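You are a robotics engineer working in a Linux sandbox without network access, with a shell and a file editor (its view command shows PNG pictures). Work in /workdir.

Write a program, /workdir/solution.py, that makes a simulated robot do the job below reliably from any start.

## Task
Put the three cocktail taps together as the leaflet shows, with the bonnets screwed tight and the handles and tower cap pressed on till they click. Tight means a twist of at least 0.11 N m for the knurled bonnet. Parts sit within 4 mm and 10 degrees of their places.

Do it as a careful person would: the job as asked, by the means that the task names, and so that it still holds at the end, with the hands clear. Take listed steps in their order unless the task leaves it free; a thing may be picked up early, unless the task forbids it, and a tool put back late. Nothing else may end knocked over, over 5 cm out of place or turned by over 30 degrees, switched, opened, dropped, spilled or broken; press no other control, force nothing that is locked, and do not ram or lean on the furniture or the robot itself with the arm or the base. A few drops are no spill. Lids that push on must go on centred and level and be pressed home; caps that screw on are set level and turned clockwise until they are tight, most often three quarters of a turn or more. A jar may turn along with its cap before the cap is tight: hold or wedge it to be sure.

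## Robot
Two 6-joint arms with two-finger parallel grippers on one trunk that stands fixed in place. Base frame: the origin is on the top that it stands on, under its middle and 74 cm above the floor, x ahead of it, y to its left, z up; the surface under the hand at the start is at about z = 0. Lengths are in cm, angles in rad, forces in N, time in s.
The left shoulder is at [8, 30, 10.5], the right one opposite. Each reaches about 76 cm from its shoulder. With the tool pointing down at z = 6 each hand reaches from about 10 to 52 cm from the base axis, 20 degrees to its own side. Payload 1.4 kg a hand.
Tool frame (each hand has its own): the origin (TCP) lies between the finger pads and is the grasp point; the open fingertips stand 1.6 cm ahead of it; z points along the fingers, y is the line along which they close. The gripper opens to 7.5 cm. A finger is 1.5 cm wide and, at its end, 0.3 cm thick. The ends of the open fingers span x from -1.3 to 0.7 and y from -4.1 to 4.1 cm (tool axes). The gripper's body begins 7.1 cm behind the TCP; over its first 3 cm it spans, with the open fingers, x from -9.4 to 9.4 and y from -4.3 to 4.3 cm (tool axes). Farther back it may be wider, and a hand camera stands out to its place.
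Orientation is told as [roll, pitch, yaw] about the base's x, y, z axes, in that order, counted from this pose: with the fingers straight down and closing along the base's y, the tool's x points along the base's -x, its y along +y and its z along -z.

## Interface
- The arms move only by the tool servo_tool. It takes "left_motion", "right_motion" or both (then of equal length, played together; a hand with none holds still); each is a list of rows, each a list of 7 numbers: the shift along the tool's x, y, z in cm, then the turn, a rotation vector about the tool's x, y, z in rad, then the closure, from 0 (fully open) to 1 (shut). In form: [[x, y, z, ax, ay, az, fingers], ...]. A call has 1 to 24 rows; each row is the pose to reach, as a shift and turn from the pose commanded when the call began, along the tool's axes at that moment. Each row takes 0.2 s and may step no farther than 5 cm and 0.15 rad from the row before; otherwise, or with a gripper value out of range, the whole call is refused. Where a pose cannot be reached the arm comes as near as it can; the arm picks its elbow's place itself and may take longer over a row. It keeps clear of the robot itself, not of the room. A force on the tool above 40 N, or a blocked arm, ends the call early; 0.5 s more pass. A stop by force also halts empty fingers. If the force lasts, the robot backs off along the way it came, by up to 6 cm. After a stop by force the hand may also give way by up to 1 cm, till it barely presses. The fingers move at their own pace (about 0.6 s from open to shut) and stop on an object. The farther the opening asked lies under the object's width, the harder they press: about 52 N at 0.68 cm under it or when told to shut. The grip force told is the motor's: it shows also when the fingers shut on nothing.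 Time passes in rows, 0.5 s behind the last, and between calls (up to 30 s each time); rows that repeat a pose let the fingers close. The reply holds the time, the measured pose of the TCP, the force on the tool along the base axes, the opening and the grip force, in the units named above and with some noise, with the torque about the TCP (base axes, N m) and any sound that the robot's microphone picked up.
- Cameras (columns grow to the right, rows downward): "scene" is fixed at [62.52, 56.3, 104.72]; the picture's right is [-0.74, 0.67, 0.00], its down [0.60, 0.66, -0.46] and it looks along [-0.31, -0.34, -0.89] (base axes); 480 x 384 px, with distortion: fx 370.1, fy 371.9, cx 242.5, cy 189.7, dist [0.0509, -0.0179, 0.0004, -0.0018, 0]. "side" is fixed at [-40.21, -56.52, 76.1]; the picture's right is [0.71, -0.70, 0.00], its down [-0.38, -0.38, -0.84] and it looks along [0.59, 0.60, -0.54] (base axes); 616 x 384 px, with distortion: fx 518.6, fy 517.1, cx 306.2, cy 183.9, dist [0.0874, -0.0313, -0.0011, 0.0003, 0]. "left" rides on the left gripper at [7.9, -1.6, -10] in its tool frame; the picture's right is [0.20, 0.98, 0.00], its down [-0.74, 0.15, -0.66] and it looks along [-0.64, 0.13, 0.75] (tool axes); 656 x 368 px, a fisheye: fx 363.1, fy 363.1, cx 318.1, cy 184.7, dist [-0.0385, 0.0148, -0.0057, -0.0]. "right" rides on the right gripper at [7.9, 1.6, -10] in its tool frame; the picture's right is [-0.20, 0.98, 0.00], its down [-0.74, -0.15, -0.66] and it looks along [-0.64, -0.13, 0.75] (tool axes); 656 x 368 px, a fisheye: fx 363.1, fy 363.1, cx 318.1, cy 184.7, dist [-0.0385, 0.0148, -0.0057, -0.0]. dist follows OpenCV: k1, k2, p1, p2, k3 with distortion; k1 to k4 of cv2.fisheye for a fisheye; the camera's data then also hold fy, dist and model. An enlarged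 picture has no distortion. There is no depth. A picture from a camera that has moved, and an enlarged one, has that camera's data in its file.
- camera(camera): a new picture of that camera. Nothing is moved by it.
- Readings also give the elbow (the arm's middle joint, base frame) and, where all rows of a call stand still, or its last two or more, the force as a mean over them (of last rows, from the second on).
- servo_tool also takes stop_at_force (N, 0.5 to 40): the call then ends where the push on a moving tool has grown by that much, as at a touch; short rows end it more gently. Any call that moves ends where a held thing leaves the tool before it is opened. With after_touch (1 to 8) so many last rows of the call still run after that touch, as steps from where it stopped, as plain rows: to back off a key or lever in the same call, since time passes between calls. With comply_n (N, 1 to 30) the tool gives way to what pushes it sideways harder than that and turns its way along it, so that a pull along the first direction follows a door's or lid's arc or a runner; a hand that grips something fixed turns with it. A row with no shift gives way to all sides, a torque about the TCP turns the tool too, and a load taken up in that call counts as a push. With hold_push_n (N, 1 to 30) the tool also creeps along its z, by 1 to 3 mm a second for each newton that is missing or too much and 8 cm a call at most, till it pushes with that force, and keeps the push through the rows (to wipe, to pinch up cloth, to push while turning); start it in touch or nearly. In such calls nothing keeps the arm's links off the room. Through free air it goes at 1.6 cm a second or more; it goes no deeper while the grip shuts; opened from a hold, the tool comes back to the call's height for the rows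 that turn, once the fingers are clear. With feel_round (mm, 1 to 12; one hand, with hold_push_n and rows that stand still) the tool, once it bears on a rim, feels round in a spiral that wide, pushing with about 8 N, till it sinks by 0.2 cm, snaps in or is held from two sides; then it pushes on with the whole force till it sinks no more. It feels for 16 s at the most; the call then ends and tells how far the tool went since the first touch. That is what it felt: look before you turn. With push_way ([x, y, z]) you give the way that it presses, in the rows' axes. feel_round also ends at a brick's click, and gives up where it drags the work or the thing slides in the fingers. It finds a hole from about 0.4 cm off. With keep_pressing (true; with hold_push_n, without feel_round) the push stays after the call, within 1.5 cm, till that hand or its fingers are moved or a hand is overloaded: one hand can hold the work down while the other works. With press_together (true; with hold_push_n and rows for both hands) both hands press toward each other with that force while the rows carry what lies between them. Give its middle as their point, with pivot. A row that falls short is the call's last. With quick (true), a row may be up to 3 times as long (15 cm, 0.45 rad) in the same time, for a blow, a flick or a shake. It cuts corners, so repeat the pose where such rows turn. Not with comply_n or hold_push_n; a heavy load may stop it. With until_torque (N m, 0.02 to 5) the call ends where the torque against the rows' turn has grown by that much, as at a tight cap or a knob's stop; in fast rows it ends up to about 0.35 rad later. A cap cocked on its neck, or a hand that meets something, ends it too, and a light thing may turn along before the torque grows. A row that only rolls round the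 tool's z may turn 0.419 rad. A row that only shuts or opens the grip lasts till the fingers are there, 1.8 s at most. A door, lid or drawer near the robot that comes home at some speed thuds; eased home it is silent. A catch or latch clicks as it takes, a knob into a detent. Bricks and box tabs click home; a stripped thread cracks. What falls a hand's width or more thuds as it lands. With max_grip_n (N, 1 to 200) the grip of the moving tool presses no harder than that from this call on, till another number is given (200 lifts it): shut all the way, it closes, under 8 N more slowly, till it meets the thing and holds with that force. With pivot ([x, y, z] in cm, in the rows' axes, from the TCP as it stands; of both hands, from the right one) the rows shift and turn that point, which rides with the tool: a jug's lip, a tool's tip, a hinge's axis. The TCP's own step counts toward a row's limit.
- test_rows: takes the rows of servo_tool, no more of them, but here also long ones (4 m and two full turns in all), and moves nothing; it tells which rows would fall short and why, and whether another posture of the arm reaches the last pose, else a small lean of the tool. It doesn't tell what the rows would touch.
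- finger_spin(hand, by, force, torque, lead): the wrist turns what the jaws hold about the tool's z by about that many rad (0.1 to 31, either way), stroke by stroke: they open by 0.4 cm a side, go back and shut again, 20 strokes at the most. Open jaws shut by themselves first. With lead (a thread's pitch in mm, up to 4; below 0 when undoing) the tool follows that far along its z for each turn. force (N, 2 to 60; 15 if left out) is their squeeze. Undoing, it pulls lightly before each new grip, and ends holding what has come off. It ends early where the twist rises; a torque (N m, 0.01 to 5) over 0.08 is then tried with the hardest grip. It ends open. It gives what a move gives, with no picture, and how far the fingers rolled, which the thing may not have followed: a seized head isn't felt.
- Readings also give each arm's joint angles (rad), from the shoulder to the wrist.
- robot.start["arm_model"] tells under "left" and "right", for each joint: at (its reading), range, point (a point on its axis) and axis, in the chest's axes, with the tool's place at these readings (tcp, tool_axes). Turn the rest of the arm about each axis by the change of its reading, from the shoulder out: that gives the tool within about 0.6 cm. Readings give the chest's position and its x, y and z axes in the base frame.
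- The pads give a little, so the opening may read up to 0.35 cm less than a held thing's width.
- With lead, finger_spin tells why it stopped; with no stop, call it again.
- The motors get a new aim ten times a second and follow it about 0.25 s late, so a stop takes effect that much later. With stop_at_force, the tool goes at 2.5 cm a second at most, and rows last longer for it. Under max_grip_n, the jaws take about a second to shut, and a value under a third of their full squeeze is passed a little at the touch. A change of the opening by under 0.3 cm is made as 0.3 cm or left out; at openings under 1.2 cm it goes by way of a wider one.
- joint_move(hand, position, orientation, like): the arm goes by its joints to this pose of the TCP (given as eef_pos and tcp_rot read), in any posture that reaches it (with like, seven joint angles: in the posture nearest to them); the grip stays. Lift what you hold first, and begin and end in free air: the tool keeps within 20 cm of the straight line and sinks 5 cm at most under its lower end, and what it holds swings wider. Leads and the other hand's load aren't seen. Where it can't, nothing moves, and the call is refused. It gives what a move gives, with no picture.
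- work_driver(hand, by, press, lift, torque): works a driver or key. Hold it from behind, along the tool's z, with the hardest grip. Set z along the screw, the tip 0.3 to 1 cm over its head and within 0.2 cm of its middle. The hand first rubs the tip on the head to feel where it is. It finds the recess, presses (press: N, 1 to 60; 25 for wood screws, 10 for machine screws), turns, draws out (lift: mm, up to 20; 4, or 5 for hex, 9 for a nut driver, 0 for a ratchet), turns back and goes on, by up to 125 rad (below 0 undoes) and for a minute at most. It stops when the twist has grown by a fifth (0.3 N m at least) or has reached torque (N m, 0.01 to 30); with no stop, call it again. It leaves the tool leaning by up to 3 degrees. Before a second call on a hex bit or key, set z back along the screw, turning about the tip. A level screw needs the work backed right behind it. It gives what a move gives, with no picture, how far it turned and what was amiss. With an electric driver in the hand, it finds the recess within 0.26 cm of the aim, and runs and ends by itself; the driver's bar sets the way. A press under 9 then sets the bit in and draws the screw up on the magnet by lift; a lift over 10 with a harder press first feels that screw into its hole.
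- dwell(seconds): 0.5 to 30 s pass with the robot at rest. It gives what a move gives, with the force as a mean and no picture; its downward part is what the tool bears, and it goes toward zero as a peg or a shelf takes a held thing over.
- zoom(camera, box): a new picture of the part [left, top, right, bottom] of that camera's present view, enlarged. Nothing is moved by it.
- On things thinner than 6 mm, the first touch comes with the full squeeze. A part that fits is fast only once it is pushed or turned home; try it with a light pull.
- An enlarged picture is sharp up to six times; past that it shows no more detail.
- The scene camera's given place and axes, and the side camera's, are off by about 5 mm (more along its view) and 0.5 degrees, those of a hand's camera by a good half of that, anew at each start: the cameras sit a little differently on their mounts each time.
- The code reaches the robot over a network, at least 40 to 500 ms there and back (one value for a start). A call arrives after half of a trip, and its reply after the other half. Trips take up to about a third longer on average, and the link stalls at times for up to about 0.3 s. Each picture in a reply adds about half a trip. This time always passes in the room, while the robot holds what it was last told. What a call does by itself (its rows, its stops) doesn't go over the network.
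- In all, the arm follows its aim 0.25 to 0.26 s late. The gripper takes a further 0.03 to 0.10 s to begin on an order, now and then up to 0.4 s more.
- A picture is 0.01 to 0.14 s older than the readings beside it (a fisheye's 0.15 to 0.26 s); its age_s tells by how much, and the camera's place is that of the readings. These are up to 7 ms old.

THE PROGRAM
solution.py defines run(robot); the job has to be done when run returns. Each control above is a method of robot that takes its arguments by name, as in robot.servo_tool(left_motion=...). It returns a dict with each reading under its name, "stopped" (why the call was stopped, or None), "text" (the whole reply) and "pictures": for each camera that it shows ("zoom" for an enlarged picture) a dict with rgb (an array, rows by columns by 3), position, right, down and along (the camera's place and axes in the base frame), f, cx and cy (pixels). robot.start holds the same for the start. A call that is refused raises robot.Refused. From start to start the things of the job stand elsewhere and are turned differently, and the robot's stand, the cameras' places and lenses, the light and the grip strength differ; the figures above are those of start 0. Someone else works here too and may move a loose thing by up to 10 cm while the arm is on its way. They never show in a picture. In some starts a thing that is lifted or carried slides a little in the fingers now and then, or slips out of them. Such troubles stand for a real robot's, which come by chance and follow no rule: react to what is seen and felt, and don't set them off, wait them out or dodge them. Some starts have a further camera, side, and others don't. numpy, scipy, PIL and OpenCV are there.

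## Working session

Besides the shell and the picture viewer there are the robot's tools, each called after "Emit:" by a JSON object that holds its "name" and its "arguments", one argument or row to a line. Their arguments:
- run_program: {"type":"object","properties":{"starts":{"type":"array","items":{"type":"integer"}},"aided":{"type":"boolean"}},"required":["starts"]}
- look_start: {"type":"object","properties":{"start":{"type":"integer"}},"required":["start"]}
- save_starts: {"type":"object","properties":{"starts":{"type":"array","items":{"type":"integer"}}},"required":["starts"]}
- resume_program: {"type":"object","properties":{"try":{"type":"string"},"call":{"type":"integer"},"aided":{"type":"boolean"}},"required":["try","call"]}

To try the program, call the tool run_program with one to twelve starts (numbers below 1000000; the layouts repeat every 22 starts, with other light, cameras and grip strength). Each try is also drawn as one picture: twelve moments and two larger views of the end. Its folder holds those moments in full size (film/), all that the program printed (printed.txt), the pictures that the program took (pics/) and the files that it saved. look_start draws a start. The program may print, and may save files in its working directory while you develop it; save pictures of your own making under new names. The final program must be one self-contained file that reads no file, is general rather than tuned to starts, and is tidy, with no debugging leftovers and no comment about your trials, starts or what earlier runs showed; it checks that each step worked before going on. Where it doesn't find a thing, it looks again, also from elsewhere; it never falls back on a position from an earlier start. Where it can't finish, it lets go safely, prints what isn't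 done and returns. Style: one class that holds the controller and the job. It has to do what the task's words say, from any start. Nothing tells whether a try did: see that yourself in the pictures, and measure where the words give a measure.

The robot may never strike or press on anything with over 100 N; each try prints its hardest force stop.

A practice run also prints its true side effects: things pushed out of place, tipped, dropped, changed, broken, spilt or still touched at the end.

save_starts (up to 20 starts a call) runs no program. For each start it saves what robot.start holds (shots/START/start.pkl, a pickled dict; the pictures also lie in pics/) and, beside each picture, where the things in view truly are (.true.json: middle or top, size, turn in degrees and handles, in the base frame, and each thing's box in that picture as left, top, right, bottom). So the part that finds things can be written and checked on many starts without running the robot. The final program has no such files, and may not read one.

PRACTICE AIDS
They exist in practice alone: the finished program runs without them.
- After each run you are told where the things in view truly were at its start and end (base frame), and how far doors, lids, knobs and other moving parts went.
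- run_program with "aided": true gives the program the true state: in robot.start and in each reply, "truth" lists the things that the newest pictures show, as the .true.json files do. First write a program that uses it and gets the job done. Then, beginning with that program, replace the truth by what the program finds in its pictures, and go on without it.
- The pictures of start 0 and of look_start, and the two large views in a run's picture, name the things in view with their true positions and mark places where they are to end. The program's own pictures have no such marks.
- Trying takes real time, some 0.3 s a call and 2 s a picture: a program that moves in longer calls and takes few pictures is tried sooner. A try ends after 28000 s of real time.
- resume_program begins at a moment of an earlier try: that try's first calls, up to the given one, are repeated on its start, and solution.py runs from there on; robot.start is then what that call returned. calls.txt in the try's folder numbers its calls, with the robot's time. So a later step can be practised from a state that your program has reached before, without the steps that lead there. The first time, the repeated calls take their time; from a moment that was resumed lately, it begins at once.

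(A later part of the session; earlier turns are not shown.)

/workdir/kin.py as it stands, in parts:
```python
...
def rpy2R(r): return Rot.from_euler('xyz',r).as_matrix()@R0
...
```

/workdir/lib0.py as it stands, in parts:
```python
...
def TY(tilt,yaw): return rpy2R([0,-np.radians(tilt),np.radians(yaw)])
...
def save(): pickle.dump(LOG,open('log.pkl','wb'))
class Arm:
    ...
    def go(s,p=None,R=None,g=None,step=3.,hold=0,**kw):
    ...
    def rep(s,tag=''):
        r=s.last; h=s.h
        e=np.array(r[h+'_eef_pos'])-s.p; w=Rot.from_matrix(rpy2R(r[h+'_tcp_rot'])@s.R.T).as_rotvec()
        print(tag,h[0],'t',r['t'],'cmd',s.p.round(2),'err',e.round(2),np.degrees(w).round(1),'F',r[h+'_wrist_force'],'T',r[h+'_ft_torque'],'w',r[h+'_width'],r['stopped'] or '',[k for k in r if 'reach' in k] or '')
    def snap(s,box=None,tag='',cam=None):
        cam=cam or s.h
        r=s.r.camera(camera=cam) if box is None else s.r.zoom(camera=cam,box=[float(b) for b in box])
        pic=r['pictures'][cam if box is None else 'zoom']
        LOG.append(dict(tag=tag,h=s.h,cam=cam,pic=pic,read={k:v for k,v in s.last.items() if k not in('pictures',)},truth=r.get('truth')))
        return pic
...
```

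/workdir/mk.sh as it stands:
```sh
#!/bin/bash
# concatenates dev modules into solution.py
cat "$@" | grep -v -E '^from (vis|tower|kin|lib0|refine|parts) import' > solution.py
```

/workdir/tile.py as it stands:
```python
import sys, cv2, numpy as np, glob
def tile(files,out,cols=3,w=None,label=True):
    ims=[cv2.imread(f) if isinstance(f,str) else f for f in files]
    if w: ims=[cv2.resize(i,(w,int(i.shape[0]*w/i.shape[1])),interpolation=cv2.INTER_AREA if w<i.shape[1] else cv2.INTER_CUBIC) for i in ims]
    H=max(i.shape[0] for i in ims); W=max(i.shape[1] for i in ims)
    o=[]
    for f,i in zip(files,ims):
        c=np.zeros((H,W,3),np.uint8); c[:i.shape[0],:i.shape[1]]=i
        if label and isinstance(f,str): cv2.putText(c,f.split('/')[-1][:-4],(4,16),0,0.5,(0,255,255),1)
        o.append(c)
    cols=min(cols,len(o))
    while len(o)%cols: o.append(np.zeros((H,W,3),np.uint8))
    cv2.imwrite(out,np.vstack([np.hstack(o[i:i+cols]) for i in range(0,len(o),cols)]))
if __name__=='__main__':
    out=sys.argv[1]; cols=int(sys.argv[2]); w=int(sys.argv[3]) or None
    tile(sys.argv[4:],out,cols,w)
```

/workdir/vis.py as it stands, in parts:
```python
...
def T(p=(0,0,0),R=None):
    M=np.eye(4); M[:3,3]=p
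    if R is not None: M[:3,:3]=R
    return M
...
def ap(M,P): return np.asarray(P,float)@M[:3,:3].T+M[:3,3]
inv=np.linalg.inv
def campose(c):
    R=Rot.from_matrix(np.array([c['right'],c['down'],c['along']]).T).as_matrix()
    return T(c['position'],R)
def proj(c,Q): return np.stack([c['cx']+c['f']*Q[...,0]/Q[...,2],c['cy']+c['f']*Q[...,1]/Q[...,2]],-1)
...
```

View /workdir/view/a.png

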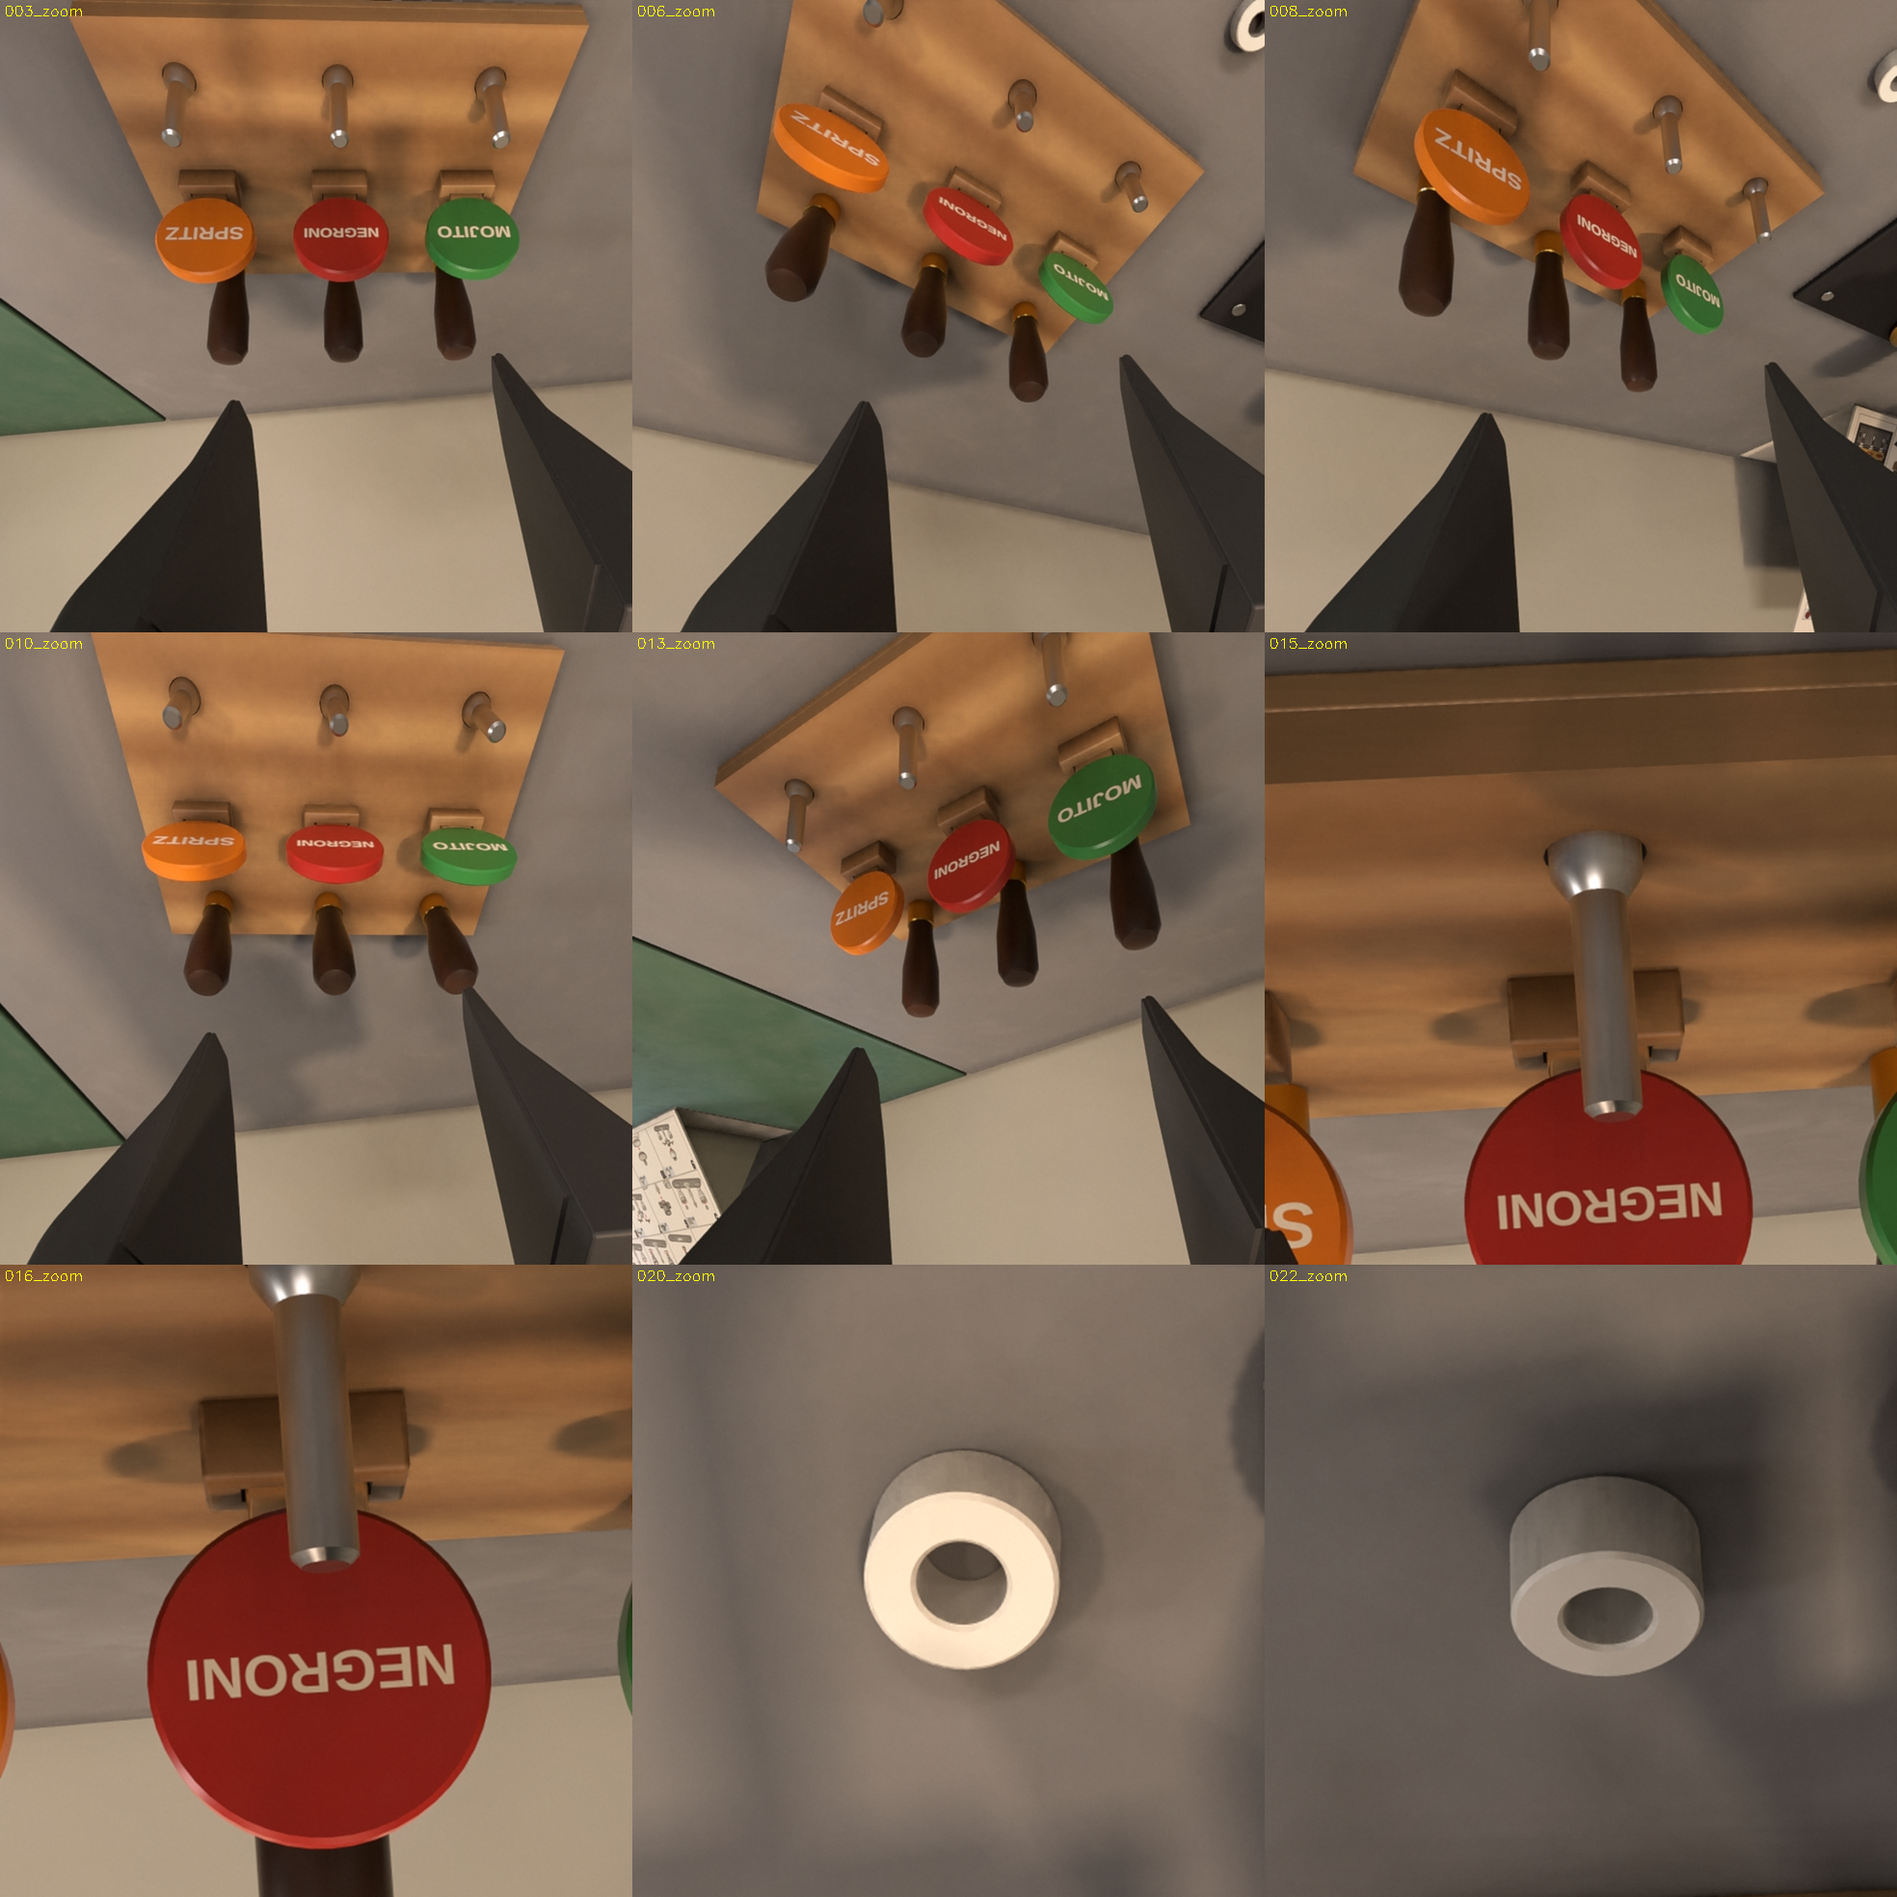

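View /workdir/view/b.png

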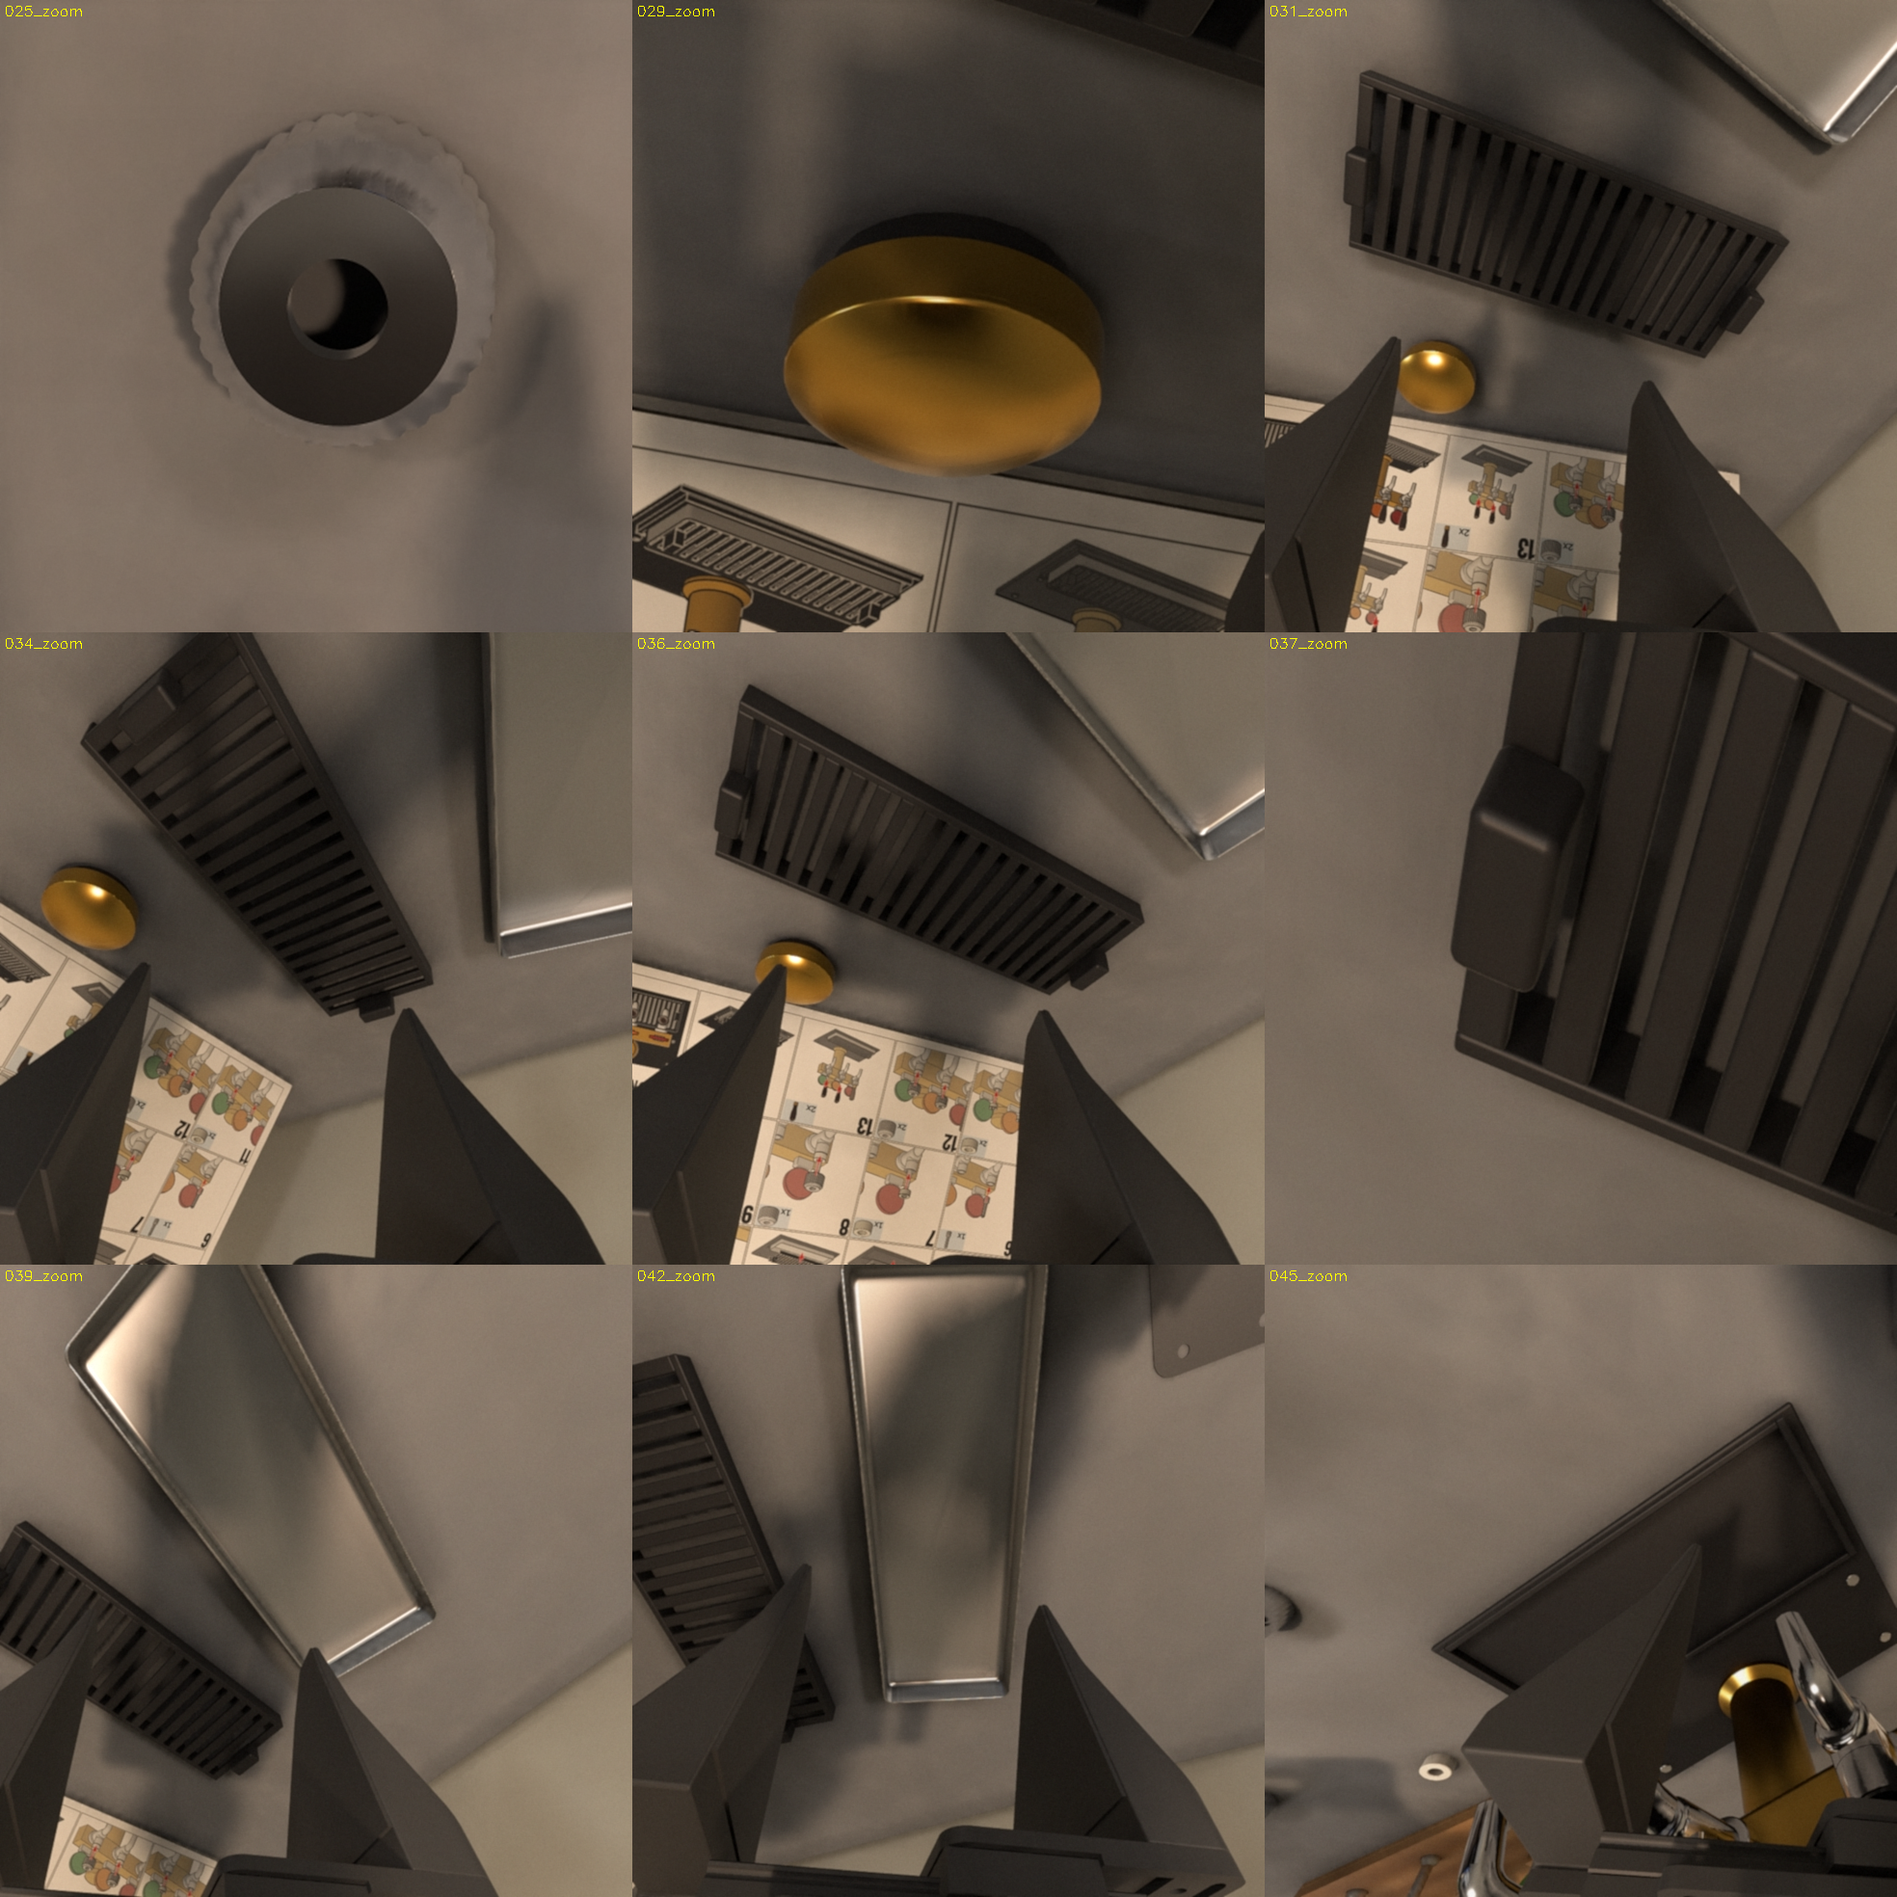

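```bash
cd /workdir; cat > p4.py <<'E'
def run(robot):
    L=Arm(robot,'left'); R=Arm(robot,'right')
    c=robot.start['pictures']['side']
    R.go([30,-32,15],TY(10,0)); P=np.array([24,-36,8.])
    R.go(P+[0,0,5])
    d=P+[0,0,4]-c['position']; d/=np.linalg.norm(d); z=-np.array([0,0,1.])+d*d[2]; z/=np.linalg.norm(z)
    def z_(Q,half):
        e=Q-c['position']; D=e@c['along']; u=c['cx']+c['f']*(e@c['right'])/D; v=c['cy']+c['f']*(e@c['down'])/D; h=half*c['f']/D
        R.snap([u-h*1.6,v-h,min(616,u+h*1.6),min(384,v+h)],cam='side')
    for M in (np.array([np.cross(d,z),d,z]).T,np.array([-d,np.cross(z,-d),z]).T):
        R.go(P,M,0,hold=2); R.rep(); z_(P-10*z,15); z_(P-3*z,7)
        R.go(g=.75,hold=5); R.rep(); z_(P-3*z,7)
    R.go([30,-32,22],TY(45,-10))
    L.go([30,34,22],TY(45,10))
    for a in (R,L):
        for g in (0,.4,.75,1):
            a.go(g=g,hold=5); a.rep(); a.snap([160,40,480,360])
    save()
E
./mk.sh kin.py lib0.py p4.py
```

```text
(no output)
```

Emit:
{"name": "run_program", "arguments": {
  "starts": [3]
}}

```text
start 3: the program ran to its end; ended at 36 s after 30 calls; force stops 0; side effects: none; picture: runs/009_start3/film.png
truly, at the start (base frame, cm): drip tray middle [24.0, 41.8, 1.1], turned -101.0 degrees; drip grate middle [40.0, 42.8, 1.6], turned -82.0 degrees; negroni badge middle [36.8, -23.3, 4.7], turned -95.0 degrees; valve lever middle [32.2, -15.9, 2.8], turned -95.0 degrees; nylon bush middle [15.0, 5.7, 0.5], turned -51.0 degrees; spritz badge middle [36.2, -30.3, 4.7], turned -95.0 degrees; valve lever middle [31.6, -22.9, 2.8], turned -95.0 degrees; nylon bush middle [21.3, -16.3, 0.5], turned -80.0 degrees; mojito badge middle [37.4, -16.3, 4.7], turned -95.0 degrees; valve lever middle [31.1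, -29.9, 2.8], turned -95.0 degrees; nylon bush middle [24.8, -28.6, 0.5], turned -57.0 degrees; tower cap middle [48.0, 25.4, 1.5], turned -95.0 degrees; knurled bonnet middle [34.0, -9.0, 1.1], turned -98.0 degrees; tap handle middle [42.6, -16.8, 5.5], turned -95.0 degrees; knurled bonnet middle [14.7, -14.8, 1.1], turned -55.0 degrees; tap handle middle [42.0, -23.7, 5.5], turned -95.0 degrees
truly, at the end (base frame, cm): drip tray middle [24.0, 41.8, 1.1], turned -101.0 degrees; drip grate middle [40.0, 42.8, 1.6], turned -82.0 degrees; negroni badge middle [36.8, -23.3, 4.7], turned -95.0 degrees; valve lever middle [32.2, -15.9, 2.8], turned -95.0 degrees; nylon bush middle [15.0, 5.7, 0.5], turned -51.0 degrees; spritz badge middle [36.2, -30.3, 4.7], turned -95.0 degrees; valve lever middle [31.6, -22.9, 2.8], turned -95.0 degrees; nylon bush middle [21.3, -16.3, 0.5], turned -80.0 degrees; mojito badge middle [37.4, -16.3, 4.7], turned -95.0 degrees; valve lever middle [31.1, -29.9, 2.8], turned -95.0 degrees; nylon bush middle [24.8, -28.6, 0.5], turned -57.0 degrees; tower cap middle [48.0, 25.4, 1.5], turned -95.0 degrees; knurled bonnet middle [34.0, -9.0, 1.1], turned -98.0 degrees; tap handle middle [42.6, -16.8, 5.5], turned -95.0 degrees; knurled bonnet middle [14.7, -14.8, 1.1], turned -55.0 degrees; tap handle middle [42.0, -23.7, 5.5], turned -95.0 degrees
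 r t 5.4 cmd [ 24. -36.   8.] err [0.04 0.06 0.01] [ 0.3 -0.4  0.4] F [-0.9, 1.4, 0.4] T [0.0, -0.03, 0.04] w 7.5  
 r t 7.8 cmd [ 24. -36.   8.] err [ 0.    0.06 -0.03] [ 0.2 -0.1  0.2] F [-0.2, 0.3, -0.1] T [0.01, -0.03, -0.03] w 1.92  
 r t 11.4 cmd [ 24. -36.   8.] err [ 0.03 -0.08 -0.01] [-0.1 -0.1 -0.3] F [1.6, -0.6, 0.1] T [0.02, -0.06, -0.02] w 7.5  
 r t 13.9 cmd [ 24. -36.   8.] err [-0.01 -0.04 -0.03] [-0.2 -0.1 -0.2] F [-0.1, -0.1, -1.1] T [0.0, 0.03, -0.02] w 1.92  
 r t 20.7 cmd [ 30. -32.  22.] err [ 0.01  0.11 -0.11] [-0.1  0.3 -0. ] F [-0.7, -1.3, -0.6] T [0.01, -0.02, 0.03] w 7.5  
 r t 22.9 cmd [ 30. -32.  22.] err [ 0.   -0.03 -0.06] [-0.1  0.1 -0.1] F [1.1, 0.2, 1.5] T [-0.02, 0.03, -0.01] w 4.5  
 r t 25.0 cmd [ 30. -32.  22.] err [ 0.   -0.02 -0.06] [-0.1  0.1 -0.1] F [0.0, 0.5, -0.4] T [-0.01, -0.02, 0.01] w 1.9  
 r t 27.1 cmd [ 30. -32.  22.] err [ 0.   -0.02 -0.05] [-0.1  0.1 -0.1] F [0.1, 0.4, -1.0] T [-0.01, 0.01, 0.01] w 0.0  
 l t 29.2 cmd [30. 34. 22.] err [-0.15 -0.02 -0.13] [0.  0.4 0.1] F [0.8, -0.9, 0.0] T [-0.01, 0.07, 0.03] w 7.5  
 l t 31.4 cmd [30. 34. 22.] err [-0.18 -0.02 -0.1 ] [0.1 0.3 0.1] F [0.6, 0.0, 1.7] T [0.03, 0.02, -0.03] w 4.5  
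 l t 33.5 cmd [30. 34. 22.] err [-0.2  -0.04 -0.16] [0.1 0.2 0.2] F [1.3, 0.1, 0.6] T [0.0, 0.06, 0.0] w 1.9  
 l t 35.6 cmd [30. 34. 22.] err [-0.1   0.05 -0.14] [0.1 0.3 0.2] F [0.5, -0.1, -1.1] T [0.02, -0.02, 0.01] w 0.0
```

```bash
cd /workdir; cat > t5.py <<'E'
import pickle,glob
from vis import *
from kin import rpy2R
from tile import tile
L=pickle.load(open(sorted(glob.glob('runs/*'))[-1]+'/log.pkl','rb')); ims=[]
for i,e in enumerate(L[:6]):
    c=e['pic']; M=inv(campose(c))@T(e['read']['right_eef_pos'],rpy2R(e['read']['right_tcp_rot'])); k=1.5
    im=cv2.resize((255*(c['rgb'][:,:,::-1]/255)**.6).astype(np.uint8),None,fx=k,fy=k,interpolation=cv2.INTER_CUBIC); A=X if i<3 else Y; st=4 if i%3==0 else 2
    for a in range(-16,17,st):
        for z in range(-28,5,st):
            p=(proj(c,ap(M,A*a+Z*z))*k).astype(int); cv2.circle(im,tuple(p),2,(0,255,255) if a and z else (0,0,255),-1)
    ims.append(im)
tile([ims[i] for i in (0,3,1,4,2,5)],'view/a.png',2)
E
python3 t5.py
```

```text
(no output)
```

View /workdir/view/a.png

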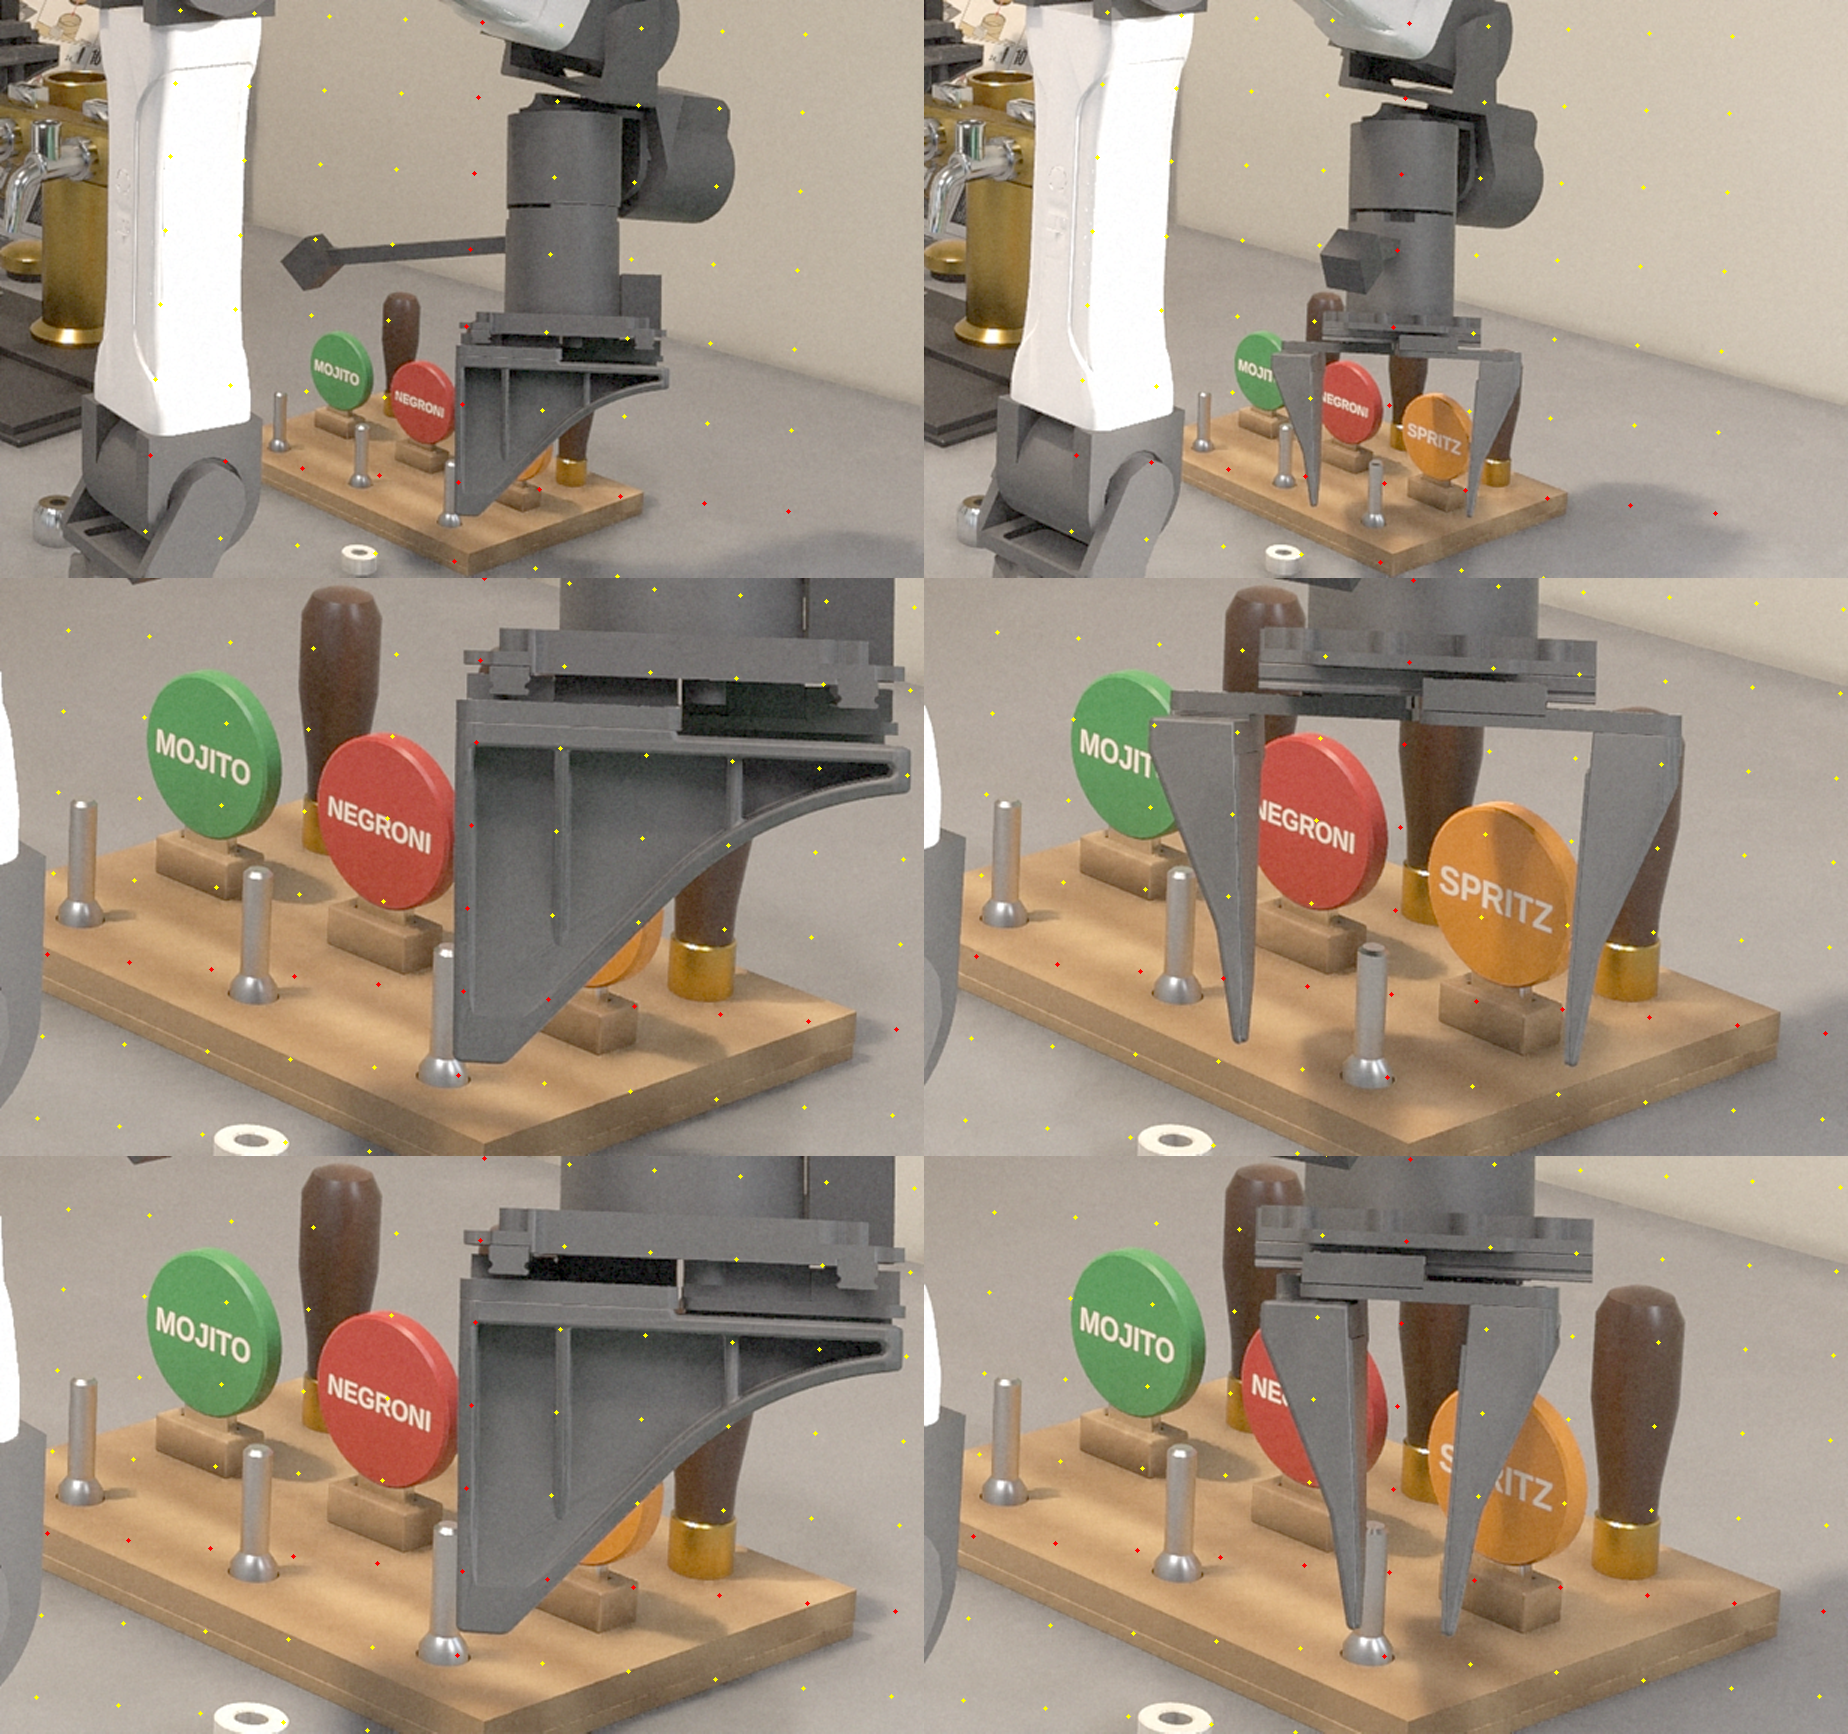

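```bash
cd /workdir; cat > t6.py <<'E'
import pickle,glob
from vis import *
from kin import rpy2R
from tile import tile
L=pickle.load(open('runs/009_start3/log.pkl','rb')); ims=[]
for i in (6,7,8,10,11,12):
    e=L[i]; h=e['h']; c=e['pic']; M=inv(campose(c))@T(e['read'][h+'_eef_pos'],rpy2R(e['read'][h+'_tcp_rot'])); w=e['read'][h+'_width']/2
    im=(255*(c['rgb'][:,:,::-1]/255)**.5).astype(np.uint8).copy()
    print(inv(M).round(3)[:3].tolist(),c['f'],c['cx'],c['cy'])
    for s in(1,-1):
        for P in [(.5,s*w,1.6),(-.6,s*w,1.6),(.5,s*w,0),(.5,s*w,-2),(.5,s*w,-4),(-3,s*w,-1.1),(-5.2,s*w,-3.6)]:
            cv2.circle(im,tuple(proj(c,ap(M,P)).round().astype(int)),2,(0,0,255),-1)
    ims.append(im)
tile(ims,'view/a.png',3)
E
python3 t6.py | sed -n '1p;4p'
```

```text
[[-0.203, -0.739, -0.643, 7.906], [0.979, -0.152, -0.134, 1.746], [0.001, -0.657, 0.754, -10.021]] 622.7 323.1 291.3
[[0.203, -0.738, -0.643, 7.896], [0.979, 0.153, 0.133, -1.708], [0.0, -0.657, 0.754, -10.003]] 622.7 323.1 291.3
```

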